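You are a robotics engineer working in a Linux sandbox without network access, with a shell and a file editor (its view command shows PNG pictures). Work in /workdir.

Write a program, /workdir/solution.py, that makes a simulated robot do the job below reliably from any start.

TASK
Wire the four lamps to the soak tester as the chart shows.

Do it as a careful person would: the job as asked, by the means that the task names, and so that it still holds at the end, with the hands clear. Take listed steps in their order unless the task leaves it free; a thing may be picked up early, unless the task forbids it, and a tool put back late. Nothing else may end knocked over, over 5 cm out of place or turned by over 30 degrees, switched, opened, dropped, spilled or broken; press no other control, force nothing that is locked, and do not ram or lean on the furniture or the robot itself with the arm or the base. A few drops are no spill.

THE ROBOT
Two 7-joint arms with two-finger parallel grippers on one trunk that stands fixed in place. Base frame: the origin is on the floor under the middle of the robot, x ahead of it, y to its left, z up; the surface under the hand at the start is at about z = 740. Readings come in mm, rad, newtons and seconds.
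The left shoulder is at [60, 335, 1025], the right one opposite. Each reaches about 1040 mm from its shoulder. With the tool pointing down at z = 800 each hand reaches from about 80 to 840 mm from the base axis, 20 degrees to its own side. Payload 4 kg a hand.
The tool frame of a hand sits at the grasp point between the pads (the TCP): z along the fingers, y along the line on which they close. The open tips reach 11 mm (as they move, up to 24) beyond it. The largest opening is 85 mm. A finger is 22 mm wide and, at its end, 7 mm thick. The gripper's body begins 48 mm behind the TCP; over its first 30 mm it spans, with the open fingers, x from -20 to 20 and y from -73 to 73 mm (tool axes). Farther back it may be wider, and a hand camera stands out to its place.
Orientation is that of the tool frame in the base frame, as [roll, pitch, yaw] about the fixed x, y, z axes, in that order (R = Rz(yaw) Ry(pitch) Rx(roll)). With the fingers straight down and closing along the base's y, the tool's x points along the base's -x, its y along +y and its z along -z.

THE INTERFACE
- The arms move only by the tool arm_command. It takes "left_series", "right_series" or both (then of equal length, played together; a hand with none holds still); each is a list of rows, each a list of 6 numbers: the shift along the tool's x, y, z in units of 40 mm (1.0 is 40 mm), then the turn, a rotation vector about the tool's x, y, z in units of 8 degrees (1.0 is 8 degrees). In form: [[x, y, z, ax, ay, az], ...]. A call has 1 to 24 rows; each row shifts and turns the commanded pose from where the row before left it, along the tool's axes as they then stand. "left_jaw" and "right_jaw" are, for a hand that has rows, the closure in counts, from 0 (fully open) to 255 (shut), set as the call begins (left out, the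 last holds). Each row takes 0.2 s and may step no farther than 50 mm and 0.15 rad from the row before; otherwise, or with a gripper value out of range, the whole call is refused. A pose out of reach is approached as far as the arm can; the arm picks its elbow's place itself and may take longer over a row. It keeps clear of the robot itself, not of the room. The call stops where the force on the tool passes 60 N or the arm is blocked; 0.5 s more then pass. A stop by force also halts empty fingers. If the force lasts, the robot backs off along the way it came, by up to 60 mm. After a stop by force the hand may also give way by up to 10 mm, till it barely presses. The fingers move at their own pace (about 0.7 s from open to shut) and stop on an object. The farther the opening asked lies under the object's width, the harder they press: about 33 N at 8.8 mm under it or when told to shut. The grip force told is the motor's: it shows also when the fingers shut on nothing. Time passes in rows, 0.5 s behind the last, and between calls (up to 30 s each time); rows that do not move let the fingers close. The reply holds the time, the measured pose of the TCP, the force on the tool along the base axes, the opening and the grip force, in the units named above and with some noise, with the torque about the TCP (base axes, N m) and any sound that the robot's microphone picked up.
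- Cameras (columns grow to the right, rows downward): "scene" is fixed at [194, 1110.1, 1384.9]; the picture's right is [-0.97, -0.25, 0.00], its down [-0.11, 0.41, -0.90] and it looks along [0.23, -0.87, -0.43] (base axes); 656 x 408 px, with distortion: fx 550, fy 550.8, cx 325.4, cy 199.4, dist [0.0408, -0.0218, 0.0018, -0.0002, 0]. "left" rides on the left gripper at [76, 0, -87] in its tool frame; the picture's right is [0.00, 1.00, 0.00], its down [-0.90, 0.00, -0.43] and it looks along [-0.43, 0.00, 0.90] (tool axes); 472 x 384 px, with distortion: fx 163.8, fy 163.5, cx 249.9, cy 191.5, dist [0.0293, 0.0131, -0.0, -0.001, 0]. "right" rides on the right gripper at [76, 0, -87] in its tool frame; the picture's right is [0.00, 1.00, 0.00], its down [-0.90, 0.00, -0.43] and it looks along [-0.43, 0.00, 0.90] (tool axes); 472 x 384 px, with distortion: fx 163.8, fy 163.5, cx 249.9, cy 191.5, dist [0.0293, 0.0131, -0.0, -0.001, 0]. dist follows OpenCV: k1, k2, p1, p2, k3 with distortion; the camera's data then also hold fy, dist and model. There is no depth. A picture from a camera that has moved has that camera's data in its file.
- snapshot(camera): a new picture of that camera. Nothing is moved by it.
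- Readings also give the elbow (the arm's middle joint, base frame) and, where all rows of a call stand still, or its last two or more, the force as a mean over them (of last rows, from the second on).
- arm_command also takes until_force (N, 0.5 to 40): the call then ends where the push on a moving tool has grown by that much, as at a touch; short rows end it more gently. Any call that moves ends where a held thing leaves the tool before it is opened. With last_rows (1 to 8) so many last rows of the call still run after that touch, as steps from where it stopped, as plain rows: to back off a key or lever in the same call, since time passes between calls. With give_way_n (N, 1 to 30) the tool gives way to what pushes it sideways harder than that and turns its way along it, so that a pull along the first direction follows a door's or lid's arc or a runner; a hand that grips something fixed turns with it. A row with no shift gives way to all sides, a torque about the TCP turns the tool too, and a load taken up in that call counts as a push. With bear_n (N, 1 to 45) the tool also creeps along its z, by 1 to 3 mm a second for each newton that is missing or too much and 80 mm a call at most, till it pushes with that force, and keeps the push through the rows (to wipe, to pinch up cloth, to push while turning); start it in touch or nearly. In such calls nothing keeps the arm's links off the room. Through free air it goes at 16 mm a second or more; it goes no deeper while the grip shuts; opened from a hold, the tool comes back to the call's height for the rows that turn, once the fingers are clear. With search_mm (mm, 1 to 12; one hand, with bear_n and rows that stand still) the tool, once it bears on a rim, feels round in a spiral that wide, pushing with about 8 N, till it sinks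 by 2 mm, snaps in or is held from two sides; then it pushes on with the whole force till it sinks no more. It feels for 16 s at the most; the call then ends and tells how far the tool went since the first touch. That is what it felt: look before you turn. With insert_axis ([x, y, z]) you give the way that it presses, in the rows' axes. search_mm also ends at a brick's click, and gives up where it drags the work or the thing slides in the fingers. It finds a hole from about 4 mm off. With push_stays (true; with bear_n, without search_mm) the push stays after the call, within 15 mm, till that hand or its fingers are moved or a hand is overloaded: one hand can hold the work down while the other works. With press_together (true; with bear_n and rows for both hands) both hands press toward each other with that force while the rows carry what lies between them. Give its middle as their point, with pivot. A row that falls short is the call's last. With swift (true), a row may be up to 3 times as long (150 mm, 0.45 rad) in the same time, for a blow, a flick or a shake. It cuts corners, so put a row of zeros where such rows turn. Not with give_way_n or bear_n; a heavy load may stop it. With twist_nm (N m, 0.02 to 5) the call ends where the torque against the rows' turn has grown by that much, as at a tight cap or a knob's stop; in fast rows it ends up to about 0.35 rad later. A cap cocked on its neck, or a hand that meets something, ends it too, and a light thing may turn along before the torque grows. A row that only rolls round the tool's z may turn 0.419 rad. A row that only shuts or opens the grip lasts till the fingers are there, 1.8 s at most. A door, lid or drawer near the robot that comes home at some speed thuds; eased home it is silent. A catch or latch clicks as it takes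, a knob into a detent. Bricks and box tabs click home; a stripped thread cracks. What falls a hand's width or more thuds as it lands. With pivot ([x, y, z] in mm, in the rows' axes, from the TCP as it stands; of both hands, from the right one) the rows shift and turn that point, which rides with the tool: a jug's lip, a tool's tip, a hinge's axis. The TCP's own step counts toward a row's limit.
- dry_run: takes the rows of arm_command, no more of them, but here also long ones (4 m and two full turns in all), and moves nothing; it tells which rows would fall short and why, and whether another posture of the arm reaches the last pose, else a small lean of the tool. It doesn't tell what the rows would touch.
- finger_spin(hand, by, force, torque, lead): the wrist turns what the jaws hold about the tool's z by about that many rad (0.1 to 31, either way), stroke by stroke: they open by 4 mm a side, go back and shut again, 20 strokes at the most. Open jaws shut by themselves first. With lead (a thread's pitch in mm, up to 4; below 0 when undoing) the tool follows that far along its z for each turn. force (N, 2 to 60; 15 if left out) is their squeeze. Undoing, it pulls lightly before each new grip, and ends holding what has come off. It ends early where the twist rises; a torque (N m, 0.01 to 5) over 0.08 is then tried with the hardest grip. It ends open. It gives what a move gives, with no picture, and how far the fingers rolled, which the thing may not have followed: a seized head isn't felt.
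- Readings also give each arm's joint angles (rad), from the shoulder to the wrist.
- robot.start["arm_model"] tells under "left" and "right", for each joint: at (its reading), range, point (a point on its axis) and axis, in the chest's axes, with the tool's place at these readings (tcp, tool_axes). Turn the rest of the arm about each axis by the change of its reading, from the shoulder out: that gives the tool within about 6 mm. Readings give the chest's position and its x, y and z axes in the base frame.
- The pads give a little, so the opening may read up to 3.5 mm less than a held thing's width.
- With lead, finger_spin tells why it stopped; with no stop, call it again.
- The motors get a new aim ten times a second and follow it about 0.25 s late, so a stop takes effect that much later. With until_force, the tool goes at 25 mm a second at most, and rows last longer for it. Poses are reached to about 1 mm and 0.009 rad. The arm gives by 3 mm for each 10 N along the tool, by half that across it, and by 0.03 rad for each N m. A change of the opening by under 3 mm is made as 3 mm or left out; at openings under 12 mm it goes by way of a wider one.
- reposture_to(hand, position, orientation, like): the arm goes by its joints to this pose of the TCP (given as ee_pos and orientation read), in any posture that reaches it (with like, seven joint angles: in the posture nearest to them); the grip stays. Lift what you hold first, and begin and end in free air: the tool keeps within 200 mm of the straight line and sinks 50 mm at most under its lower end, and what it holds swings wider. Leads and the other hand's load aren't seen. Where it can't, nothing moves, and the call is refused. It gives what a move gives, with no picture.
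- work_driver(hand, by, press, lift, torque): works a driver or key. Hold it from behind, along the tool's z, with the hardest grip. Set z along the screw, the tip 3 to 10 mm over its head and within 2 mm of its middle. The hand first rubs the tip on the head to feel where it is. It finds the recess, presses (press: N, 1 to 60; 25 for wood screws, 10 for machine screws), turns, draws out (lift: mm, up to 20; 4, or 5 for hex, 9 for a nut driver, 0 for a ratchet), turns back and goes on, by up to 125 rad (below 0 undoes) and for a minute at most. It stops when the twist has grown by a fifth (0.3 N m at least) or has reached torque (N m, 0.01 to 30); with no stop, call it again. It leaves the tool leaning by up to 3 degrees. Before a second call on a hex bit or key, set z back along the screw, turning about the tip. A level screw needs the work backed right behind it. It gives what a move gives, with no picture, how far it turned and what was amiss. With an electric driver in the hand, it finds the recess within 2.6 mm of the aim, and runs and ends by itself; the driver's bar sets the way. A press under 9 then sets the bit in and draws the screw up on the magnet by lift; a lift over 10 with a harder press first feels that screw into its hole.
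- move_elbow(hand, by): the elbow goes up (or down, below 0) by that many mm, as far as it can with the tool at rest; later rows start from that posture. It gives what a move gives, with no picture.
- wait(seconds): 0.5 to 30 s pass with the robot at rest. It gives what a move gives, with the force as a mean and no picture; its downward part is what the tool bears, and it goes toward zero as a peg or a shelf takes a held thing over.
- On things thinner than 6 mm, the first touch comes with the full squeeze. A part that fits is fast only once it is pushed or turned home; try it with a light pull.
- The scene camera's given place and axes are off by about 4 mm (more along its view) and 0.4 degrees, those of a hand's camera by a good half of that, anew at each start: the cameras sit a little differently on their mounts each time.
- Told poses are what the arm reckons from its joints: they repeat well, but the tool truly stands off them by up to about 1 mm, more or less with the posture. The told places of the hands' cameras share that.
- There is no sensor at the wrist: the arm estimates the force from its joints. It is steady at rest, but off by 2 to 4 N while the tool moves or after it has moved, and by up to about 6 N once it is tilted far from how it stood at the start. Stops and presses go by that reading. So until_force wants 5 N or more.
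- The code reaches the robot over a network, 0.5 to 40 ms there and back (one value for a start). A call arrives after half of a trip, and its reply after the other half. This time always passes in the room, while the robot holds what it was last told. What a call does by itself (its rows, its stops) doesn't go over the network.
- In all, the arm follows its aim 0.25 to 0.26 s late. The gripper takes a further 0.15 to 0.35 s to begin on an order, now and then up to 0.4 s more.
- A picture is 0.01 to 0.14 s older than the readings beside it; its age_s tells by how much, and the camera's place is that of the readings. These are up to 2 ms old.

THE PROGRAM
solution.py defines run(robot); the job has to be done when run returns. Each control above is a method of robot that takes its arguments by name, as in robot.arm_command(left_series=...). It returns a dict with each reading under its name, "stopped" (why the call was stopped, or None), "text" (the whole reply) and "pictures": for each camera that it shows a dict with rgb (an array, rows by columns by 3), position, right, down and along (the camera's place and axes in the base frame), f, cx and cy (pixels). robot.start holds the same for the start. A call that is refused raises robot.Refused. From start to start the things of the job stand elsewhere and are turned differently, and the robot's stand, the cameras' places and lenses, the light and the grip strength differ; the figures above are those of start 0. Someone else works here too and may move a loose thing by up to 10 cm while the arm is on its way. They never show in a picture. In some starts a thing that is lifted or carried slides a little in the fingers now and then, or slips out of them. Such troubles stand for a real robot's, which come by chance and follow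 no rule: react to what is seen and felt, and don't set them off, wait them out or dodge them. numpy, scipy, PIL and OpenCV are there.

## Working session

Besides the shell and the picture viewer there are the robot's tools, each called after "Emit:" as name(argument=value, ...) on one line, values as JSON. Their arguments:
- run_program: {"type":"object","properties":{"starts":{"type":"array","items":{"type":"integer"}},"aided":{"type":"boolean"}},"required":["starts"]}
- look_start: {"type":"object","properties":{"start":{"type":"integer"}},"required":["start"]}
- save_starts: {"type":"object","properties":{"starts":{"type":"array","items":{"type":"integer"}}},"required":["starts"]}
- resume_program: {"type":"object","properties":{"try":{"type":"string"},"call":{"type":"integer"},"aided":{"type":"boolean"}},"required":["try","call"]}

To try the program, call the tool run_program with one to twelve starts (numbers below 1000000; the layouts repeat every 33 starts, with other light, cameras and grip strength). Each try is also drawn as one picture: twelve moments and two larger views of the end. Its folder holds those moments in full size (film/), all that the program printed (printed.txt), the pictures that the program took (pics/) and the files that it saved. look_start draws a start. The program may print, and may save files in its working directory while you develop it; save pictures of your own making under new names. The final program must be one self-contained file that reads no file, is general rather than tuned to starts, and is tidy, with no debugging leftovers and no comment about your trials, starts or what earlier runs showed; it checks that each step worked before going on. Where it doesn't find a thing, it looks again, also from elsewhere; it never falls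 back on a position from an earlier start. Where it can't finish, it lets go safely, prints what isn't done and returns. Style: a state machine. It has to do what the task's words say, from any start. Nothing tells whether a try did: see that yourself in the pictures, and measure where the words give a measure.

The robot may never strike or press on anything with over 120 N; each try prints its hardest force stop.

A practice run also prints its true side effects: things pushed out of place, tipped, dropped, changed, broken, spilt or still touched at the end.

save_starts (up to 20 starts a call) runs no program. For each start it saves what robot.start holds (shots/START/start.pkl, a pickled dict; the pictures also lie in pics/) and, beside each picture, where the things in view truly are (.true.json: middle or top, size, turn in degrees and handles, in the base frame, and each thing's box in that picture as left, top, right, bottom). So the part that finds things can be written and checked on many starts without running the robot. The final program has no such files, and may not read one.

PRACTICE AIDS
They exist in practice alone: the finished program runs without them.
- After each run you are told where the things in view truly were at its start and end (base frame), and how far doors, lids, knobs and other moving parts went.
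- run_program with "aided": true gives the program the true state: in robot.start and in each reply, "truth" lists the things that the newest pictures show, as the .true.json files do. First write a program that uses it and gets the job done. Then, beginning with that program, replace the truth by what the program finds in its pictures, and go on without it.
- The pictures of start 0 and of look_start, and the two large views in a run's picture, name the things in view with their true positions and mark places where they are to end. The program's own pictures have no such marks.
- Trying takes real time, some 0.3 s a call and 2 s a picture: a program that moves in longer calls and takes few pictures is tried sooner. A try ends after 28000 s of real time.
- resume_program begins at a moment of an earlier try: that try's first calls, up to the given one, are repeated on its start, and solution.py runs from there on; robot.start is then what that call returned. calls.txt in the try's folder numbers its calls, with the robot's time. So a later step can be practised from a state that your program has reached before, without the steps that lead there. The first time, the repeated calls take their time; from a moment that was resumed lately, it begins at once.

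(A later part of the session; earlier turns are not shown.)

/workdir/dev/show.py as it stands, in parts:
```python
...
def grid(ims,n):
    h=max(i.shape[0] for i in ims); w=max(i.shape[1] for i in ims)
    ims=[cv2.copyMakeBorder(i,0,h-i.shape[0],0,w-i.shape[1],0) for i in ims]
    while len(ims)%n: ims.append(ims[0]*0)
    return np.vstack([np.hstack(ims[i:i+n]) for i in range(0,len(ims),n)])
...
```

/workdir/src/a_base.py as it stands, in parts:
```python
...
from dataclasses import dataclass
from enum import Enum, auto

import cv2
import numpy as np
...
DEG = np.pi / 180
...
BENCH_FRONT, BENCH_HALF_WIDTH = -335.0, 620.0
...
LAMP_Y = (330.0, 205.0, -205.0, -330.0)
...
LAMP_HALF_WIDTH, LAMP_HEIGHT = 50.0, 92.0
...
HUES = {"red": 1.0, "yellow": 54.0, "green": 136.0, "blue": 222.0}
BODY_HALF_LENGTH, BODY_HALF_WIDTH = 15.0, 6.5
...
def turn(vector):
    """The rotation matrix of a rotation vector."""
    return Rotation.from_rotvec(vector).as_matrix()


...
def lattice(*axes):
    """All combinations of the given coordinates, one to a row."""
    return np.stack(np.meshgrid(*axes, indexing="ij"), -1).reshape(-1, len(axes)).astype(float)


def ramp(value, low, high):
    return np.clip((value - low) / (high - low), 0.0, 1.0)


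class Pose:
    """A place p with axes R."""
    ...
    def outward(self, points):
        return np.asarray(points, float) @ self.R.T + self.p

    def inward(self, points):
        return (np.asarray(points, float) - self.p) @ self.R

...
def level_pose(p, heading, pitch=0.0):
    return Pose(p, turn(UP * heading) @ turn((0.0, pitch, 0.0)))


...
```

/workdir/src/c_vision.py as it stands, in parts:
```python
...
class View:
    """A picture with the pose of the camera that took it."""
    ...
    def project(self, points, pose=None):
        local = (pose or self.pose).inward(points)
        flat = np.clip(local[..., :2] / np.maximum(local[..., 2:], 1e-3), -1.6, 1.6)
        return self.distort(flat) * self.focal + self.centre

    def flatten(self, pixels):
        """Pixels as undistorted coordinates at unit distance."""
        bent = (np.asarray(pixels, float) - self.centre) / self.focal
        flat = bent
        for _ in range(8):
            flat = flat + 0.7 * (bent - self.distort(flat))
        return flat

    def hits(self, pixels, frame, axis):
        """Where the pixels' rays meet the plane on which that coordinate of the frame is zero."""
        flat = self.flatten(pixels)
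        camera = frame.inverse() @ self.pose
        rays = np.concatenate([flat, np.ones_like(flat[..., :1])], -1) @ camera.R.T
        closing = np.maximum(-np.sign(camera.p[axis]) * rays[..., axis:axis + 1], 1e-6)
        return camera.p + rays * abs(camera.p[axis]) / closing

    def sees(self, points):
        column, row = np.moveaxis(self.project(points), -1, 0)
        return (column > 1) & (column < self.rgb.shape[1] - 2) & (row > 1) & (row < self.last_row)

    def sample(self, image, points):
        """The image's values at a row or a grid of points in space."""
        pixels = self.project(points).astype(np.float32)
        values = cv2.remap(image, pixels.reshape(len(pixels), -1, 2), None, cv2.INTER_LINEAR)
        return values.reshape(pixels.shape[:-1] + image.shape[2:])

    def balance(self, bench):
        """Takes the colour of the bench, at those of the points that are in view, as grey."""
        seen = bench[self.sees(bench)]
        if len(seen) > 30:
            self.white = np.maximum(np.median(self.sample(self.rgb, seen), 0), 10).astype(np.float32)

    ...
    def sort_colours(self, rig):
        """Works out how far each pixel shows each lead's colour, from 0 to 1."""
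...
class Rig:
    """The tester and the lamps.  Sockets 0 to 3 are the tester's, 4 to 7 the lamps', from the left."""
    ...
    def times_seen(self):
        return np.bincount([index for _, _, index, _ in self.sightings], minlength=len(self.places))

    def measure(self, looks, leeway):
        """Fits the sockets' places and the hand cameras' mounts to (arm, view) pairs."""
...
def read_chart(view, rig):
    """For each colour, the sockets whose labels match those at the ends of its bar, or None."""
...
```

```bash
cd /workdir && cat src/c_vision.py dev/hook.py dev/e1.py
```

```text
# ---------------------------------------------------------------- pictures

class View:
    """A picture with the pose of the camera that took it."""

    def __init__(self, picture, mount=None):
        self.rgb = np.asarray(picture["rgb"], np.float32)
        self.told = Pose(picture["position"],
                         np.column_stack([picture[axis] for axis in ("right", "down", "along")]))
        self.pose = self.told @ (mount or Pose())
        self.focal = np.array([picture["f"], picture.get("fy", picture["f"])])
        self.centre = np.array([picture["cx"], picture["cy"]])
        self.dist = np.array(picture.get("dist", np.zeros(5)), float)
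        self.last_row = self.rgb.shape[0] - 1 if mount is None else CLEAR_ROWS
        self.white = np.full(3, 110.0, np.float32)
        self.tints = {}

    def distort(self, flat):
        k1, k2, p1, p2, k3 = self.dist
        x, y = flat[..., 0], flat[..., 1]
        r2 = x * x + y * y
        gain = 1 + r2 * (k1 + r2 * (k2 + r2 * k3))
        return np.stack([x * gain + 2 * p1 * x * y + p2 * (r2 + 2 * x * x),
                         y * gain + 2 * p2 * x * y + p1 * (r2 + 2 * y * y)], -1)

    def project(self, points, pose=None):
        local = (pose or self.pose).inward(points)
        flat = np.clip(local[..., :2] / np.maximum(local[..., 2:], 1e-3), -1.6, 1.6)
        return self.distort(flat) * self.focal + self.centre

    def flatten(self, pixels):
        """Pixels as undistorted coordinates at unit distance."""
        bent = (np.asarray(pixels, float) - self.centre) / self.focal
        flat = bent
        for _ in range(8):
            flat = flat + 0.7 * (bent - self.distort(flat))
        return flat

    def hits(self, pixels, frame, axis):
        """Where the pixels' rays meet the plane on which that coordinate of the frame is zero."""
        flat = self.flatten(pixels)
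        camera = frame.inverse() @ self.pose
        rays = np.concatenate([flat, np.ones_like(flat[..., :1])], -1) @ camera.R.T
        closing = np.maximum(-np.sign(camera.p[axis]) * rays[..., axis:axis + 1], 1e-6)
        return camera.p + rays * abs(camera.p[axis]) / closing

    def sees(self, points):
        column, row = np.moveaxis(self.project(points), -1, 0)
        return (column > 1) & (column < self.rgb.shape[1] - 2) & (row > 1) & (row < self.last_row)

    def sample(self, image, points):
        """The image's values at a row or a grid of points in space."""
        pixels = self.project(points).astype(np.float32)
        values = cv2.remap(image, pixels.reshape(len(pixels), -1, 2), None, cv2.INTER_LINEAR)
        return values.reshape(pixels.shape[:-1] + image.shape[2:])

    def balance(self, bench):
        """Takes the colour of the bench, at those of the points that are in view, as grey."""
        seen = bench[self.sees(bench)]
        if len(seen) > 30:
            self.white = np.maximum(np.median(self.sample(self.rgb, seen), 0), 10).astype(np.float32)

    @property
    def grey(self):
        return (self.rgb / self.white)[..., :2].mean(2)

    def sort_colours(self, rig):
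        """Works out how far each pixel shows each lead's colour, from 0 to 1."""
        hue, saturation, value = cv2.split(cv2.cvtColor(self.rgb / self.white, cv2.COLOR_RGB2HSV))
        rows, columns = np.indices(hue.shape)
        front = self.hits(np.stack([columns, rows], -1), rig, 0)
        on_tester = (np.abs(front[..., 1]) < LAMP_Y[1] - LAMP_HALF_WIDTH) & (front[..., 2] > -4)
        for colour, wanted in HUES.items():
            # The tester's housing is a dull blue itself.
            dull = np.where(on_tester, 0.40, 0.16) if colour == "blue" else 0.16
            off_hue = np.abs((hue - wanted + 180) % 360 - 180)
            self.tints[colour] = (ramp(saturation, dull, 0.27 + 0.65 * dull) * ramp(off_hue, 26, 18)
                                  * ramp(saturation * value, 0.10, 0.22)).astype(np.float32)


# ---------------------------------------------------------------- the rig

def rig_pattern():
    """Points of the rig, and how much lighter than average they look."""
    rows = []
    for y in LAMP_Y:
        rows += [(x, y + dy, LAMP_HEIGHT, 0.85) for x, dy in ((50, 0), (20, 0), (80, 0), (50, 30), (50, -30))]
        rows += [(0, y + dy, 15, 0.15) for dy in (-38, 0, 38)]
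        rows += [(-25, y + dy, 0, -0.15) for dy in (-38, 20, 38)]
    for y in (-100, -50, 0, 50, 100):
        rows += [(0, y, 15, -0.55), (0, y, 50, -0.55), (-25, y, 0, -0.15),
                 (15, y, TESTER_HEIGHT, -0.15), (100, y, TESTER_HEIGHT, -0.15)]
    for y in (400, -400):
        rows += [(50, y, LAMP_HEIGHT, -0.25), (0, y, 15, -0.15)]
    rows = np.array(rows, float)
    return rows[:, :3], rows[:, 3]


def locate_rig(views):
    """The rig's rough frame, from the dark tester between the light lamps, or None."""
    points, weights = rig_pattern()
    greys = [cv2.GaussianBlur(view.grey, (0, 0), 1) for view in views]

    def scores(trials):
        placed = np.einsum("tij,pj->tpi", turn(np.outer(trials[:, 2], UP)), points)
        placed += np.c_[trials[:, :2], np.full(len(trials), BENCH_HEIGHT)][:, None]
        total = 0
        for view, grey in zip(views, greys):
            light = view.sample(grey, placed)
            total = total + ((light > 0.42) * (np.clip(light, 0.5, 1.8) - 1.15)) @ weights
        return total / len(views)

    trials = lattice(np.arange(450, 900, 15), np.arange(-240, 241, 15), np.arange(-20, 21, 5) * DEG)
    for spacing in (4.0, 1.2, 0.0):
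        found = np.concatenate([scores(part) for part in np.array_split(trials, 8)])
        best = trials[np.argmax(found)]
        trials = best + lattice(*[range(-5, 6)] * 3) * (1, 1, DEG / 4) * spacing
    return level_pose((best[0], best[1], BENCH_HEIGHT), best[2]) if found.max() > 8 else None


def upright_patch(view, frame, middle, half_width, half_height, grain):
    """The grey picture of an upright rectangle on the rig's front, seen square on."""
    across = np.arange(half_width, -half_width - grain / 2, -grain)
    down = np.arange(half_height, -half_height - grain / 2, -grain)
    offsets = np.stack(np.broadcast_arrays(0.0, across[None], down[:, None]), -1)
    return view.sample(view.grey, middle + offsets @ frame.R.T)


def spot_socket(view, frame, expected, ringed, leeway):
    """The pixel of a socket within `leeway` of where it is expected, or None."""
    grain, half = 0.5, 16.0 if ringed else 9.0
    if not view.sees(expected + UP * half):
        return None
    span = np.arange(-half, half + grain / 2, grain)
    radius = np.hypot(span[None], span[:, None])
    model = ramp(radius, 2.0, 5.0) * (ramp(radius, 15.0, 11.0).clip(0.25) if ringed else 1.0)
    patch = upright_patch(view, frame, expected, half + leeway, half + leeway, grain)
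    match = cv2.matchTemplate(patch, model.astype(np.float32), cv2.TM_CCOEFF_NORMED)
    _, likeness, _, (column, row) = cv2.minMaxLoc(match)
    if likeness < 0.7 or patch[row:row + len(span), column:column + len(span)].std() < 0.04:
        return None
    return view.project(expected + frame.R @ (0.0, leeway - column * grain, leeway - row * grain))


class Rig:
    """The tester and the lamps.  Sockets 0 to 3 are the tester's, 4 to 7 the lamps', from the left."""

    DRAWING = lattice([0.0], PORT_Y + LAMP_Y, [SOCKET_Z])

    def __init__(self, frame):
        self.frame = frame
        self.places = self.DRAWING.copy()
        self.sightings = []

    @property
    def bench(self):
        return self.frame.p[2]

    def socket(self, index):
        return self.frame @ Pose(self.places[index])

    def seat(self, index):
        """The pose of a plug that is home in that socket."""
        return self.socket(index) @ Pose((-BODY_HALF_LENGTH, 0, 0))

    def times_seen(self):
        return np.bincount([index for _, _, index, _ in self.sightings], minlength=len(self.places))

    def measure(self, looks, leeway):
        """Fits the sockets' places and the hand cameras' mounts to (arm, view) pairs."""
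        self.sightings = []
        for (arm, view), index in itertools.product(looks, range(len(self.places))):
            place = self.socket(index).p
            sight = self.frame.R.T @ (place - view.pose.p)
            if sight[0] > 0.5 * np.linalg.norm(sight):
                pixel = spot_socket(view, self.frame, place, index < len(PORT_Y), leeway)
                if pixel is not None:
                    self.sightings.append((arm, view, index, pixel))
        if len(self.sightings) < 3:
            return
        arms = list(dict.fromkeys(arm for arm, _ in looks))
        spread = np.r_[30, 30, 1.0, 5 * DEG, [1.0, 2.0, 0.3] * len(LAMP_Y),
                       [2.0, 2.0, 3.0, 0.3 * DEG, 0.3 * DEG, 0.3 * DEG] * len(arms)]
        origin, heading = self.frame.at_height(BENCH_HEIGHT).p, self.frame.heading

        def unpack(unknowns):
            values = unknowns * spread
            places = self.DRAWING + np.r_[np.zeros(12), values[4:16]].reshape(-1, 3)
            mounts = {arm: Pose(v[:3], turn(v[3:])) for arm, v in zip(arms, values[16:].reshape(-1, 6))}
            return level_pose(origin + values[:3], heading + values[3]), places, mounts

        def misfit(unknowns):
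            frame, places, mounts = unpack(unknowns)
            errors = np.concatenate([view.project(frame.outward(places[index]), view.told @ mounts[arm]) - pixel
                                     for arm, view, index, pixel in self.sightings]) / 0.35
            return np.r_[errors / (1 + errors ** 2 / 4) ** 0.25, unknowns]

        self.frame, self.places, mounts = unpack(least_squares(misfit, np.zeros(len(spread))).x)
        for arm, view in looks:
            arm.mount = mounts[arm]
            view.pose = view.told @ arm.mount
        self.sightings = [(arm, view, index, pixel) for arm, view, index, pixel in self.sightings
                          if np.linalg.norm(view.project(self.socket(index).p) - pixel) < 1.5]

    def labels(self, index):
        """Pictures of the letter or digit that is printed by a socket, 24 pixels high."""
        offset, height = ((0, 0, 25.0), 22.0) if index < len(PORT_Y) else ((0, -33.5, 28.5), 24.0)
        middle = self.socket(index).outward(offset)
        return [upright_patch(view, self.frame, middle, height * 0.42, height * 0.55, height / 24)
                for _, view, seen, _ in self.sightings if seen == index and view.sees(middle + UP * height / 2)]


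# ---------------------------------------------------------------- the chart

def chart_bar(view, colour):
    """The left and right end of the chart's bar of that colour, undistorted, or None."""
    mask = (view.tints[colour][:view.last_row] > 0.5).astype(np.uint8)
    count, parts = cv2.connectedComponents(mask)
    bars = []
    for part in range(1, count):
        points = view.flatten(np.argwhere(parts == part)[:, ::-1])
        if len(points) < 80:
            continue
        middle = points.mean(0)
        _, spread, (axis, _) = np.linalg.svd(points - middle, full_matrices=False)
        if spread[0] > 12 * spread[1] and abs(axis[0]) > 0.9:
            half = axis * np.sign(axis[0]) * spread[0] * np.sqrt(3 / len(points))
            bars.append((len(points), [middle + half, middle - half]))
    return np.array(max(bars, key=lambda bar: bar[0])[1]) if bars else None


def read_chart(view, rig):
    """For each colour, the sockets whose labels match those at the ends of its bar, or None."""
    bars = {colour: chart_bar(view, colour) for colour in HUES}
    if any(ends is None for ends in bars.values()):
        return None
    # Lengths on the sheet are given for bars of 196 mm; the camera sees it upside down.
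    colours = sorted(bars, key=lambda colour: -bars[colour][:, 1].mean())
    lines = 58.5 * np.arange(len(colours))
    to_picture, _ = cv2.findHomography(lattice(lines, [0, 196])[:, ::-1].copy(),
                                       np.vstack([bars[colour] for colour in colours]))

    def sign(x, y, height):
        sheet = np.stack(np.meshgrid(np.arange(-16, 17), np.arange(-17, 18)), -1) * height / 24 + (x, y)
        pixels = view.distort(cv2.perspectiveTransform(sheet, to_picture)) * view.focal + view.centre
        return cv2.remap(view.grey, pixels.astype(np.float32), None, cv2.INTER_LINEAR)

    matched = []
    for x, height, sockets in ((-31, 36.0, range(0, 4)), (298, 29.0, range(4, 8))):
        labels = [rig.labels(index) for index in sockets]
        likeness = np.array([[max((cv2.matchTemplate(sign(x, y - 10, height), label, cv2.TM_CCOEFF_NORMED).max()
                                   for label in pictures), default=0.0) for pictures in labels] for y in lines])
        rows, columns = linear_sum_assignment(-likeness)
        if np.sort(likeness[rows, columns])[1] < 0.6:
            return None
        matched.append([sockets[column] for column in columns])
    return dict(zip(colours, zip(*matched)))




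# ---- development wrapper
import pickle as _pk, time as _tm, traceback as _tb
class _Spy:
    def __init__(s, robot):
        s._r = robot; s.start = robot.start; s.Refused = robot.Refused; s.log = []; s.last = robot.start; s.n = 0; s.tag = ''
    def __getattr__(s, name):
        fn = getattr(s._r, name)
        def call(**kw):
            s.n += 1
            try: rep = fn(**kw)
            except s.Refused as e:
                print(f'  #{s.n} {name} REFUSED {e}'); raise
            if name == 'snapshot':
                cam = kw['camera']; pic = dict(rep['pictures'][cam])
                pic['rgb'] = cv2.imencode('.png', pic['rgb'])[1]
                s.truth = rep.get('truth')
                s.log.append(dict(tag=s.tag, n=s.n, cam=cam, pic=pic, truth=rep.get('truth'), rep={k: v for k, v in s.last.items() if k not in ('pictures', 'truth', 'text')}))
                print(f'  #{s.n} pic {len(s.log)-1} {cam}')
            elif name != 'dry_run':
                s.last = rep
                h = kw.get('hand') or ('left' if 'left_series' in kw else 'right')
                std = ('clock', '_ee_pos', '_orientation', '_contact_force', '_moment', '_finger_gap', '_finger_force', '_joint angles', '_elbow', 'chest', 'joints allow', 'mean force')
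                extra = [l[:130] for l in rep['text'].split('\n') if not any(k in l.split(':')[0] for k in std)]
                o = {k: v for k, v in kw.items() if 'series' not in k and k not in ('position', 'orientation', 'like', 'hand')}
                print(f"  #{s.n} t{rep['clock']:.0f} {h[0]} {name if name!='arm_command' else len(kw[h+'_series'])} {o or ''} p{rep[h+'_ee_pos']} F{rep[h+'_contact_force']} g{rep[h+'_finger_gap']}/{rep[h+'_finger_force']} el{rep[h+'_elbow'][1]:.0f} {' | '.join(extra)}")
            return rep
        return call
_run = run
def run(robot):
    global SPY
    SPY = _Spy(robot); SPY.extra = {}
    try: _run(SPY)
    except Exception: print('CRASH', _tb.format_exc())
    finally: _pk.dump(dict(log=SPY.log, extra=SPY.extra), open('log.pkl', 'wb'))
def run(robot):
    arms=[Arm(robot,'left'),Arm(robot,'right')]
    views=[View(p) for p in robot.start['pictures'].values()]
    for v in views: v.balance(lattice(np.arange(400,540,10),np.arange(-300,301,20),[BENCH_HEIGHT]))
    rig=Rig(locate_rig(views)); print(rig.frame.p,rig.frame.heading/DEG)
    robot.extra['rough']=(rig.frame.p,rig.frame.heading)
    for a in arms:
        a.move(tool_pose((420,a.side*190,1090),0,0)); a.flip_wrist(); a.park(); print(a.joints)
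    looks=[]
    for a in arms:
        s=a.side
        for x,y,z,h,l in ((-110,20,150,0,38),(-90,120,130,-35,20),(-80,265,150,0,38),(-90,150,130,30,15)):
            a.move(rig.frame@tool_pose((x,s*y,z),s*h*DEG,l*DEG))
            v=View(robot.snapshot(camera=a.name)['pictures'][a.name],a.mount)
            v.balance(rig.frame.outward(lattice(np.arange(-320,-10,12),np.arange(-500,501,12),[0])))
            looks.append((a,v)); rig.measure(looks,22 if len(looks)==1 else 10)
            print(rig.frame.p,rig.frame.heading/DEG,rig.times_seen(),a.mount.p,turn_between(np.eye(3),a.mount.R)/DEG)
        a.move(rig.frame@tool_pose((-120,s*80,250),0,30*DEG),rig.frame@tool_pose((50,s*20,330),0,58*DEG))
        robot.snapshot(camera=a.name); print(a.joints)
        a.move(rig.frame@tool_pose((-185,s*170,260),0,10*DEG)); robot.snapshot(camera=a.name)
        a.park(); print(a.joints)
    print(rig.places)
```

```bash
cd /workdir; cat dev/geo.py dev/show.py mont.py; cat start0/pics/000_scene.true.json 2>/dev/null | head -50; ls shots/0 shots/0/pics
```

```text
import numpy as np, cv2
def K(p): return np.array([[p['f'],0,p['cx']],[0,p.get('fy',p['f']),p['cy']],[0,0,1.]])
def Rc(p): return np.column_stack([p['right'],p['down'],p['along']])
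def rays(p,uv):
    n=cv2.undistortPointsIter(np.array(uv,float).reshape(-1,1,2),K(p),np.array(p['dist'],float),None,None,(3,100,1e-9)).reshape(-1,2)
    d=np.column_stack([n,np.ones(len(n))])@Rc(p).T
    return d/np.linalg.norm(d,axis=1,keepdims=True)
def proj(p,X):
    c=(np.array(X,float).reshape(-1,3)-p['position'])@Rc(p)
    x=c[:,0]/c[:,2];y=c[:,1]/c[:,2];k1,k2,p1,p2,k3=p['dist'];r=x*x+y*y
    s=1+k1*r+k2*r*r+k3*r**3
    uv=np.column_stack([p['f']*(x*s+2*p1*x*y+p2*(r+2*x*x))+p['cx'],p['fy']*(y*s+p1*(r+2*y*y)+2*p2*x*y)+p['cy']])
    uv[c[:,2]<1]=-1e4
    return uv
def ortho(p,o,u,v,w,h,s):
    g=np.mgrid[0:h,0:w]
    X=np.array(o,float)+g[1].reshape(-1,1)*s*np.array(u)+g[0].reshape(-1,1)*s*np.array(v)
    uv=proj(p,X).reshape(h,w,2).astype(np.float32)
    return cv2.remap(p['rgb'],uv[...,0],uv[...,1],cv2.INTER_CUBIC)
def tri(obs):
    A=0;b=0
    for p,uv in obs:
        d=rays(p,[uv])[0];M=np.eye(3)-np.outer(d,d);A=A+M;b=b+M@p['position']
    X=np.linalg.solve(A,b)
    return X,[np.round(proj(p,X)[0]-uv,2) for p,uv in obs]
import pickle,sys,cv2,numpy as np
def grid(ims,n):
    h=max(i.shape[0] for i in ims); w=max(i.shape[1] for i in ims)
    ims=[cv2.copyMakeBorder(i,0,h-i.shape[0],0,w-i.shape[1],0) for i in ims]
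    while len(ims)%n: ims.append(ims[0]*0)
    return np.vstack([np.hstack(ims[i:i+n]) for i in range(0,len(ims),n)])
if __name__=='__main__':
    log=pickle.load(open(sys.argv[1]+'/log.pkl','rb')); sc=float(sys.argv[2]); n=int(sys.argv[3])
    idx=[int(a) for a in sys.argv[4:]] or range(len(log))
    ims=[]
    for i in idx:
        im=cv2.resize(log[i]['pic']['rgb'][:,:,::-1],None,fx=sc,fy=sc,interpolation=cv2.INTER_CUBIC)
        cv2.putText(im,f"{i} {log[i]['tag']}",(5,20),0,0.6,(255,0,255),2); ims.append(im)
    cv2.imwrite('view/a.png',grid(ims,n))
import pickle,sys,cv2,numpy as np
def load(s): return pickle.load(open(f'shots/{s}/start.pkl','rb'))
if __name__=='__main__':
    cam=sys.argv[1]; ss=[int(a) for a in sys.argv[3:]]
    ims=[load(s)['pictures'][cam]['rgb'][:,:,::-1].copy() for s in ss]
    for im,s in zip(ims,ss): cv2.putText(im,str(s),(5,20),0,0.7,(255,0,255),2)
    n=3
    while len(ims)%n: ims.append(ims[0]*0)
    cv2.imwrite(sys.argv[2],np.vstack([np.hstack(ims[i:i+n]) for i in range(0,len(ims),n)]))
shots/0:
pics
start.pkl

shots/0/pics:
000_left.json
000_left.png
000_left.true.json
000_right.json
000_right.png
000_right.true.json
000_scene.json
000_scene.png
000_scene.true.json
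```

View /workdir/start0/pics/000_scene.png

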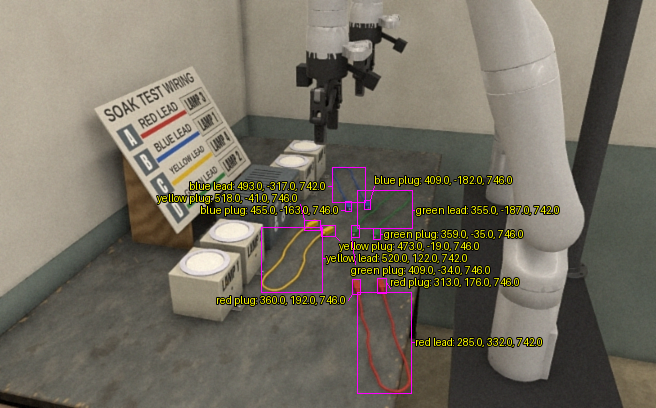

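```bash
cd /workdir && cat > dev/lg.py <<'E'
import pickle,cv2,numpy as np,sys
sys.path.insert(0,'/workdir/dev')
from show import grid
def load(d):
    L=pickle.load(open(d+'/log.pkl','rb'))
    for e in L['log']:
        e['pic']['rgb']=cv2.imdecode(e['pic']['rgb'],1)
    return L
if __name__=='__main__':
    L=load(sys.argv[1])['log']; sc=float(sys.argv[2]); n=int(sys.argv[3])
    idx=[int(a) for a in sys.argv[4:]] or range(len(L))
    ims=[]
    for i in idx:
        im=cv2.resize(L[i]['pic']['rgb'][::-1,::-1,::-1],None,fx=sc,fy=sc,interpolation=cv2.INTER_CUBIC)
        cv2.putText(im,f"{i} #{L[i]['n']} {L[i]['tag']}",(5,20),0,0.6,(255,0,255),2); ims.append(im)
    cv2.imwrite('/workdir/view/a.png',grid(ims,n))
E
python dev/lg.py runs/009_start26 1 3; python - <<'E'
import pickle,json
L=pickle.load(open('/workdir/runs/009_start26/log.pkl','rb'))
print(json.dumps(L['log'][5]['truth'],default=str)[:3000])
s=pickle.load(open('/workdir/shots/0/start.pkl','rb'))
print(s.keys()); print(s['arm_model']['left'])
E
```

```text
[{"name": "red lead", "centre": [542.0, 290.0, 744.0], "corners": [[608.0, 388.0, 742.0], [579.0, 402.0, 742.0], [458.0, 181.0, 746.0], [504.0, 159.0, 746.0]], "top_z": 746.0}, {"name": "red plug", "centre": [448.0, 161.0, 746.0], "size": [13.0, 13.0, 50.0], "yaw": 98.0, "tilt": 90, "foot_top_z": [740.0, 753.0]}, {"name": "red plug", "centre": [493.0, 139.0, 746.0], "size": [13.0, 13.0, 50.0], "yaw": 47.0, "tilt": 90, "foot_top_z": [740.0, 753.0]}, {"name": "blue lead", "centre": [687.0, -200.0, 780.0], "corners": [[728.0, -277.0, 835.0], [655.0, -81.0, 746.0], [612.0, -106.0, 746.0], [704.0, -299.0, 792.0]], "top_z": 843.0}, {"name": "blue plug", "centre": [600.0, -87.0, 746.0], "size": [13.0, 13.0, 50.0], "yaw": 19.0, "tilt": 90, "foot_top_z": [740.0,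 753.0]}, {"name": "blue plug", "centre": [643.0, -61.0, 746.0], "size": [13.0, 13.0, 50.0], "yaw": 126.0, "tilt": 90, "foot_top_z": [740.0, 753.0]}, {"name": "yellow lead", "centre": [490.0, 291.0, 743.0], "corners": [[587.0, 189.0, 746.0], [450.0, 397.0, 742.0], [415.0, 381.0, 742.0], [534.0, 166.0, 748.0]], "top_z": 748.0}, {"name": "yellow plug", "centre": [545.0, 146.0, 747.0], "size": [13.0, 13.0, 50.0], "yaw": -61.0, "tilt": 87, "foot_top_z": [740.0, 755.0]}, {"name": "yellow plug", "centre": [599.0, 169.0, 746.0], "size": [13.0, 13.0, 50.0], "yaw": 140.0, "tilt": 90, "foot_top_z": [740.0, 753.0]}, {"name": "green lead", "centre": [563.0, -188.0, 742.0], "corners": [[610.0, -298.0, 742.0], [553.0, -52.0, 746.0], [505.0, -65.0, 746.0], [578.0, -307.0, 742.0]], "top_z": 746.0}, {"name": "green plug", "centre": [499.0, -43.0, 746.0], "size": [13.0, 13.0, 50.0], "yaw": -12.0, "tilt": 90, "foot_top_z": [740.0, 753.0]}, {"name": "green plug", "centre": [547.0, -30.0, 746.0], "size": [13.0, 13.0, 50.0], "yaw": 4.0, "tilt": 90, "foot_top_z": [740.0, 753.0]}]
dict_keys(['stopped', 'text', 'clock', 'left_ee_pos', 'left_orientation', 'left_contact_force', 'left_moment', 'left_finger_gap', 'left_finger_force', 'left_joint angles', 'left_elbow', 'right_ee_pos', 'right_orientation', 'right_contact_force', 'right_moment', 'right_finger_gap', 'right_finger_force', 'right_joint angles', 'right_elbow', 'chest position', 'chest axes', 'pictures', 'arm_model'])
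{'at': [-0.03037, 0.3262, -0.65555, 1.51093, 0.20019, 1.3727, 2.50228], 'range': [[-3.05433, 3.05433], [-2.19911, 2.19911], [-3.05433, 3.05433], [0.03491, 2.53073], [-3.05433, 3.05433], [-2.04204, 2.04204], [-3.05433, 3.05433]], 'point': [[60.0, 330.0, -128.4], [59.8, 335.4, 0.0], [127.0, 343.8, 199.3], [190.9, 340.7, 399.8], [351.3, 213.6, 360.0], [434.6, 151.5, 339.2], [434.4, 151.3, 171.7]], 'axis': [[0.0, 0.0, -1.0], [-0.0304, 0.9995, 0.0], [0.3203, 0.0097, 0.9473], [0.5531, 0.8099, -0.1953], [0.7868, -0.5849, -0.1969], [0.5965, 0.8026, -0.0004], [-0.0003, -0.0003, -1.0]], 'slides': [False, False, False, False, False, False, False], 'tcp': [434.4, 151.3, 29.7], 'tool_axes': [[-1.0, -0.0001, 0.0003], [-0.0001, 1.0, -0.0003], [-0.0003, -0.0003, -1.0]]}
```

View /workdir/view/a.png

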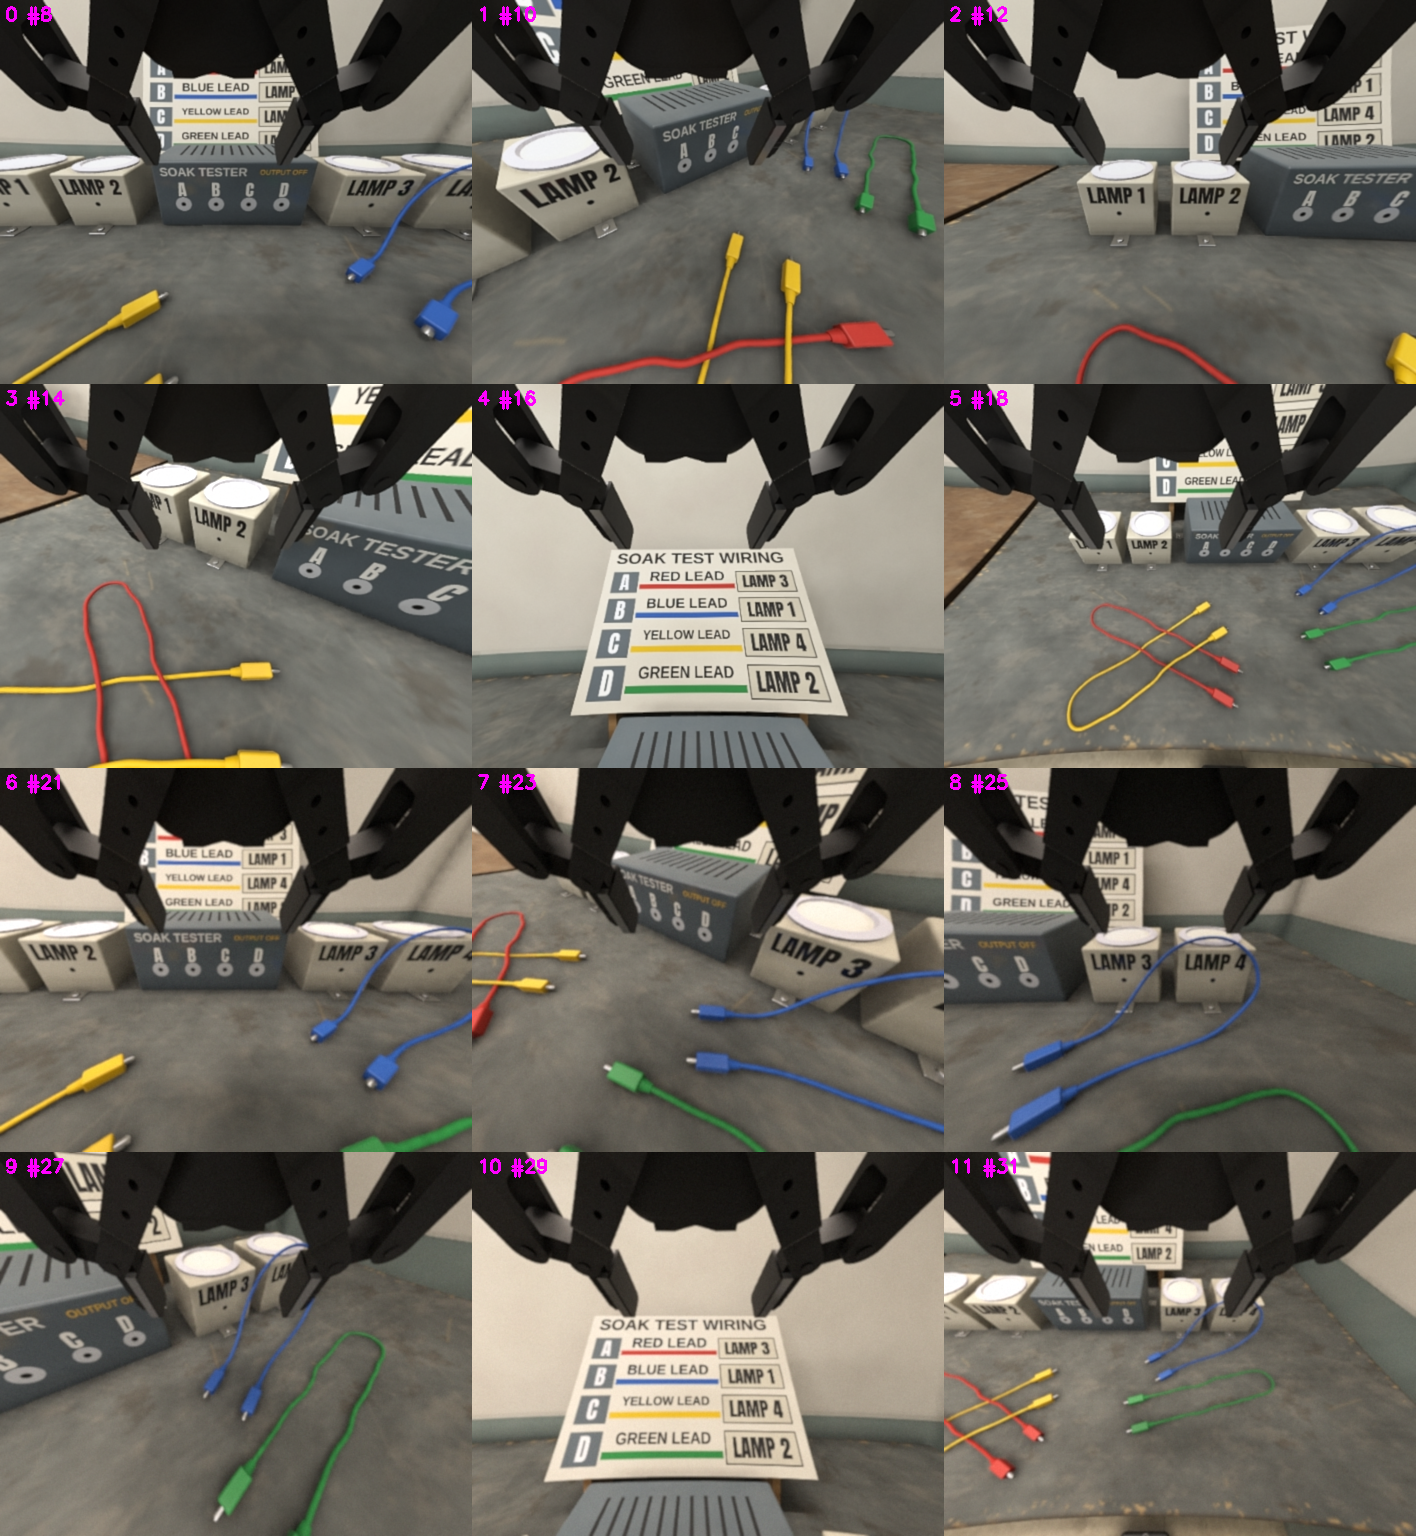

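```bash
cd /workdir && cat > dev/env.py <<'E'
import sys,glob,time,pickle
sys.path.insert(0,'/workdir/dev'); sys.path.insert(0,'/workdir')
for f in sorted(glob.glob('/workdir/src/*.py')): exec(compile(open(f).read(),f,'exec'))
import lg
from show import grid
np.set_printoptions(precision=2,suppress=True,linewidth=170)
class FakeArm:
    def __init__(s,n): s.name=n; s.mount=Pose()
E
cat > dev/o1.py <<'E'
exec(open('/workdir/dev/env.py').read())
def rigof(d):
    L=lg.load(d); p,h=L['extra']['rough']; rig=Rig(level_pose(p,h)); arms={n:FakeArm(n) for n in('left','right')}; looks=[]
    bench=lattice(np.arange(-320,-10,12),np.arange(-500,501,12),[0])
    for i in (0,1,2,3,6,7,8,9):
        e=L['log'][i]; a=arms[e['cam']]; v=View(e['pic'],a.mount); v.balance(rig.frame.outward(bench)); looks.append((a,v)); rig.measure(looks,22 if i==0 else 10)
    def view(i):
        e=L['log'][i]; v=View(e['pic'],arms[e['cam']].mount); v.white=[w for a,w in looks if a.name==e['cam']][0].white; v.balance(rig.frame.outward(bench)); v.sort_colours(rig.frame); return v
    return L,rig,view
if __name__=='__main__':
  ims=[]
  for d in ('runs/009_start26','runs/009_start27'):
    L,rig,view=rigof(d); print(rig.frame.p,rig.times_seen())
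    for i in (4,10):
        t=time.time(); v=view(i); print(time.time()-t, read_chart(v,rig))
    for i in (5,11,8):
        v=view(i); T=v.tints
        ims.append((np.dstack([T['blue'],T['green']+T['yellow'],T['red']+T['yellow']]).clip(0,1)*255).astype(np.uint8)[::-1,::-1])
  cv2.imwrite('view/a.png',grid(ims,3))
E
python dev/o1.py
```

```text
[725.27  81.62 739.82] [4 5 6 4 1 4 4 2]
0.04563570022583008 {'red': (0, 6), 'blue': (1, 4), 'yellow': (2, 7), 'green': (3, 5)}
0.03992342948913574 {'red': (0, 6), 'blue': (1, 4), 'yellow': (2, 7), 'green': (3, 5)}
[ 727.45 -120.53  739.56] [4 5 6 4 2 4 4 2]
0.03259682655334473 {'red': (0, 6), 'blue': (1, 4), 'yellow': (2, 7), 'green': (3, 5)}
0.0370485782623291 {'red': (0, 6), 'blue': (1, 4), 'yellow': (2, 7), 'green': (3, 5)}
```

View /workdir/view/a.png

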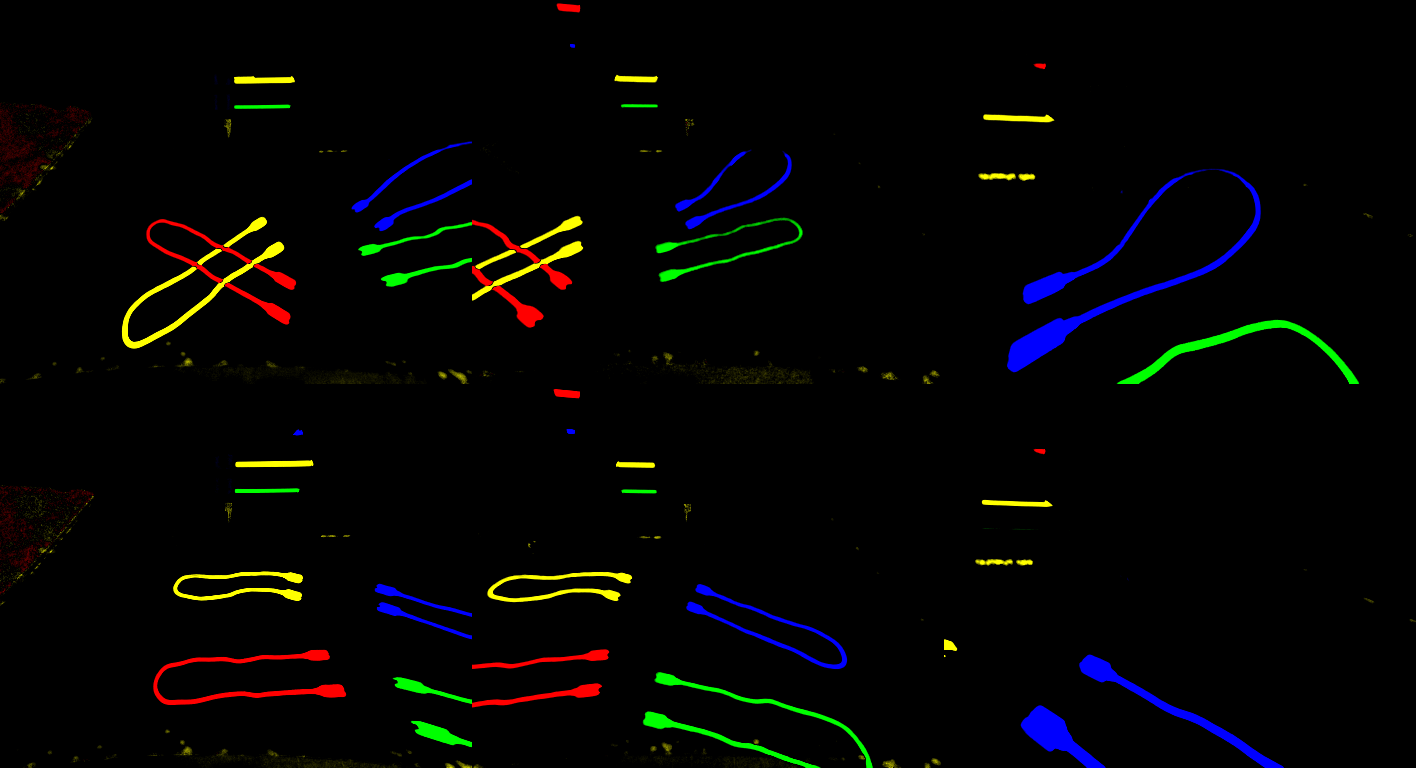

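```bash
cd /workdir && python - <<'E'
s=open('src/c_vision.py').read()
old=s[s.index('    def hits(self'):s.index('    def sees(self')]
new='''    @cached_property
    def rays(self):
        """The direction in which each pixel looks."""
        rows, columns = np.indices(self.rgb.shape[:2])
        rays = np.dstack([self.flatten(np.dstack([columns, rows])), np.ones(rows.shape)]) @ self.pose.R.T
        return rays / np.linalg.norm(rays, axis=2, keepdims=True)

'''
s=s.replace(old,new)
old=s[s.index('    def sort_colours'):s.index('# ---------------------------------------------------------------- the rig')]
new='''    def sort_colours(self, frame):
        """Works out how much of each pixel shows each lead's colour, from 0 to 1."""
        balanced = cv2.GaussianBlur(self.rgb / self.white, (0, 0), 0.6)
        hue, saturation, value = cv2.split(cv2.cvtColor(balanced, cv2.COLOR_RGB2HSV))
        camera, rays = frame.inward(self.pose.p), self.rays @ frame.R
        front = camera - rays * min(camera[0], -1.0) / np.maximum(rays[..., :1], 1e-6)
        on_tester = (np.abs(front[..., 1]) < LAMP_Y[1] - LAMP_HALF_WIDTH) & (front[..., 2] > -4)
        for colour, wanted in HUES.items():
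            # The tester's housing is a dull blue itself.
            dull = np.where(on_tester, 0.40, 0.16) if colour == "blue" else 0.16
            off_hue = np.abs((hue - wanted + 180) % 360 - 180)
            chroma = (saturation * value * ramp(off_hue, 26, 18)
                      * ramp(saturation, dull, dull + 0.12)).astype(np.float32)
            full = cv2.dilate(chroma, cv2.getStructuringElement(cv2.MORPH_ELLIPSE, (5, 5)))
            self.tints[colour] = ramp(chroma / np.maximum(full, 0.3), 0.2, 0.8)


'''
s=s.replace(old,new)
open('src/c_vision.py','w').write(s)
s=open('src/a_base.py').read()
s=s.replace("from enum import Enum, auto\n","from enum import Enum, auto\nfrom functools import cached_property\n")
open('src/a_base.py','w').write(s)
E
cat > src/d_plugs.py <<'E'
# ---------------------------------------------------------------- the plugs

@dataclass
class Plug:
    colour: str
    pose: Pose
    misfit: float


def outline_gaps(pose, camera, rays):
    """How far each ray passes outside a plug's body, sleeve, cable end and pin."""
    rays = rays @ pose.R
    slant, gaps = np.abs(rays), []
    for middle, length, width in ((0, BODY_HALF_LENGTH, BODY_HALF_WIDTH), (-20, 5, 3.1), (-29, 4, 1.9), (20, 5, 2.3)):
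        moment = np.abs(np.cross(pose.inward(camera) - (middle, 0, 0), rays))
        reach = slant[:, [1, 2, 0]] * (width, length, width) + slant[:, [2, 0, 1]] * (width, width, length)
        gaps.append(((moment - reach) / np.sqrt(1.000001 - rays ** 2)).max(1))
    return gaps


class Outline:
    """The pixels of one view round a plug that is supposed at a pose."""

    def __init__(self, view, colour, pose):
        self.camera = view.pose.p
        self.grain = view.pose.inward(pose.p)[2] / view.focal[0]
        corners = view.project(pose.outward(lattice((-32, 26), (-14, 14), (-14, 14))))
        (left, top), (right, bottom) = np.maximum([corners.min(0), corners.max(0) + 1], 0).astype(int)
        window = np.s_[top:min(bottom, view.last_row), left:right]
        rays = view.rays[window].reshape(-1, 3)
        others = sum(tint[window] for name, tint in view.tints.items() if name != colour).ravel()
        body, sleeve, _, pin = outline_gaps(pose, self.camera, rays)
        near = (np.minimum(np.minimum(body, sleeve), pin + 3) < 4 + self.grain) & (others < 0.1)
        self.rays, self.seen = rays[near], view.tints[colour][window].ravel()[near]

    def errors(self, pose, swell=0.0):
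        body, sleeve, cable, pin = (gap / self.grain for gap in outline_gaps(pose, self.camera, self.rays))
        inside = swell - np.minimum(body, np.minimum(sleeve, cable))
        if pose.inward(self.camera)[0] > BODY_HALF_LENGTH:
            inside = np.minimum(inside, swell + pin)
        return 0.5 + 0.5 * np.tanh(1.3 * inside) - self.seen


def fit_plug(views, colour, guess, freedom):
    """The plug that suits the views best; `freedom` is how far it may shift and turn in the guess's axes."""
    spread = np.r_[freedom, 0.3]
    for _ in range(2):
        outlines = [Outline(view, colour, guess) for view in views]
        area = sum(outline.seen.sum() for outline in outlines)
        if area < 20:
            return Plug(colour, guess, np.inf)

        def errors(unknowns):
            values = unknowns * spread
            pose = guess @ Pose(values[:3], turn(values[3:6]))
            return pose, np.concatenate([outline.errors(pose, values[6]) for outline in outlines])

        best = least_squares(lambda unknowns: np.r_[errors(unknowns)[1] / 0.4, unknowns], np.zeros(7),
                             ftol=1e-3, max_nfev=15).x
        guess, left_over = errors(best)
    return Plug(colour, guess, (np.sum(left_over ** 2) + 0.16 * best[6] ** 2) / area)


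def find_plugs(view, rig, colour):
    """The plugs of that colour that lie on the bench, the clearest first."""
    xs, ys = np.arange(BENCH_FRONT, -4, 2.0), np.arange(-BENCH_HALF_WIDTH, BENCH_HALF_WIDTH, 2.0)
    spots = rig.frame.outward(lattice(xs, ys, [BODY_HALF_WIDTH])).reshape(len(xs), len(ys), 3)
    bulk = cv2.GaussianBlur(view.sample(view.tints[colour], spots) * view.sees(spots), (0, 0), 3.2)
    peaks = (bulk > 0.5) & (bulk == cv2.dilate(bulk, np.ones((9, 9), np.uint8)))
    plugs = []
    for spot in spots[peaks][np.argsort(-bulk[peaks])[:6]]:
        trials = [level_pose(spot, heading) for heading in np.arange(0, 180, 12) * DEG]
        along = max(trials, key=lambda pose: view.sample(
            view.tints[colour], pose.outward(lattice(range(-21, 22, 3), (-3, 0, 3), [0]))).sum())
        plugs.append(min((fit_plug([view], colour, level_pose(spot, along.heading + flip), FLAT)
                          for flip in (0, np.pi)), key=lambda plug: plug.misfit))
    return sorted(plugs, key=lambda plug: plug.misfit)


FLAT = (8, 8, 0, 0, 0, 0.5)
E
cat > dev/draw.py <<'E'
def draw_plug(im,view,pose,sc,col=(255,0,255),txt=None):
    c=view.project(pose.outward(lattice((-15,15),(-6.5,6.5),(-6.5,6.5))))
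    P=lambda p:tuple(int(round(v)) for v in ((p+0.5)*sc-0.5)*8)
    for i in range(8):
        for b in (1,2,4):
            if not i&b: cv2.line(im,P(c[i]),P(c[i|b]),col,1,cv2.LINE_AA,3)
    a=view.project(pose.outward([(15,0,0),(25,0,0)])); cv2.line(im,P(a[0]),P(a[1]),(255,255,0),1,cv2.LINE_AA,3)
    if txt: cv2.putText(im,txt,(int(a[1][0]*sc)+5,int(a[1][1]*sc)),0,0.45,(255,255,255),1)
def big(view,sc): return cv2.resize(view.rgb.astype(np.uint8)[:,:,::-1],None,fx=sc,fy=sc,interpolation=cv2.INTER_CUBIC)
E
cat > dev/o2.py <<'E'
__name__='x'
exec(open('/workdir/dev/o1.py').read()); exec(open('/workdir/dev/draw.py').read())
ims=[]
for d in ('runs/009_start26','runs/009_start27'):
    L,rig,view=rigof(d)
    for i in (5,11,1,9):
        v=view(i); im=big(v,1.6); t=time.time(); out=[]
        for c in HUES:
            T=np.array([o['centre'] for o in L['log'][5]['truth']+L['log'][11]['truth'] if o['name']==c+' plug'])
            for p in find_plugs(v,rig,c):
                e=p.pose.p-T; e=e[np.argmin(np.linalg.norm(e,axis=1))]
                out.append(f"{c[0]} {p.misfit:.3f} h{p.pose.heading/DEG:.0f} e{np.linalg.norm(e[:2]):.1f}"); draw_plug(im,v,p.pose,1.6,txt=f'{p.misfit:.2f}')
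        print(i,f'{time.time()-t:.2f}',' | '.join(out))
        if i in(5,11): ims.append(im[:360])
cv2.imwrite('view/a.png',grid(ims,2))
E
python dev/o2.py
```

```text
5 0.68 r 0.015 h-117 e1.6 | r 0.016 h-118 e1.8 | y 0.017 h-61 e1.5 | y 0.021 h-57 e2.5 | g 0.047 h105 e0.8 | g 0.054 h104 e1.3 | b 0.057 h121 e2.0 | b 0.060 h121 e3.2 | b 0.275 h-56 e125.7
11 1.16 r 0.025 h-118 e2.8 | r 0.032 h-119 e4.3 | y 0.027 h-60 e3.6 | y 0.032 h-55 e4.1 | y 0.435 h121 e121.9 | y 0.455 h120 e75.9 | g 0.029 h104 e1.1 | g 0.036 h103 e1.7 | b 0.043 h118 e1.6 | b 0.053 h118 e1.6 | b 0.218 h-45 e248.0 | b 0.240 h-33 e108.6 | b 0.379 h-43 e69.6 | b 0.391 h-62 e169.4
1 0.90 r 0.016 h-119 e3.0 | y 0.012 h-61 e1.4 | y 0.013 h-58 e2.6 | g 0.043 h105 e2.0 | g 0.074 h105 e1.5
9 0.66 g 0.015 h105 e1.7 | g 0.707 h-156 e274.7 | b 0.018 h121 e1.5 | b 0.028 h120 e1.5
5 1.08 r 0.017 h-87 e1.0 | r 0.018 h-86 e1.1 | y 0.016 h-108 e2.0 | y 0.021 h-107 e1.6 | y 0.476 h-80 e118.4 | y 0.478 h-88 e60.4 | y 0.482 h-86 e96.8 | y 0.508 h-96 e38.4 | g 0.031 h79 e2.3 | g 0.045 h79 e2.7 | b 0.029 h65 e2.6 | b 0.036 h64 e2.9 | b 0.500 h-114 e105.9
11 1.04 r 0.028 h-86 e1.8 | r 0.029 h-86 e1.6 | y 0.047 h-107 e2.6 | y 0.048 h-106 e2.4 | y 0.452 h102 e153.8 | y 0.454 h96 e108.4 | y 0.480 h98 e124.0 | y 0.510 h-43 e247.5 | g 0.020 h80 e1.1 | g 0.020 h79 e1.6 | b 0.028 h65 e1.7 | b 0.029 h65 e1.4
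1 0.50 r 0.013 h-87 e1.3 | y 0.011 h-108 e2.2 | y 0.011 h-106 e2.5
9 0.70 y 0.014 h-108 e1.1 | y 0.016 h-107 e0.9 | b 0.009 h66 e0.9 | b 0.012 h66 e0.8
```

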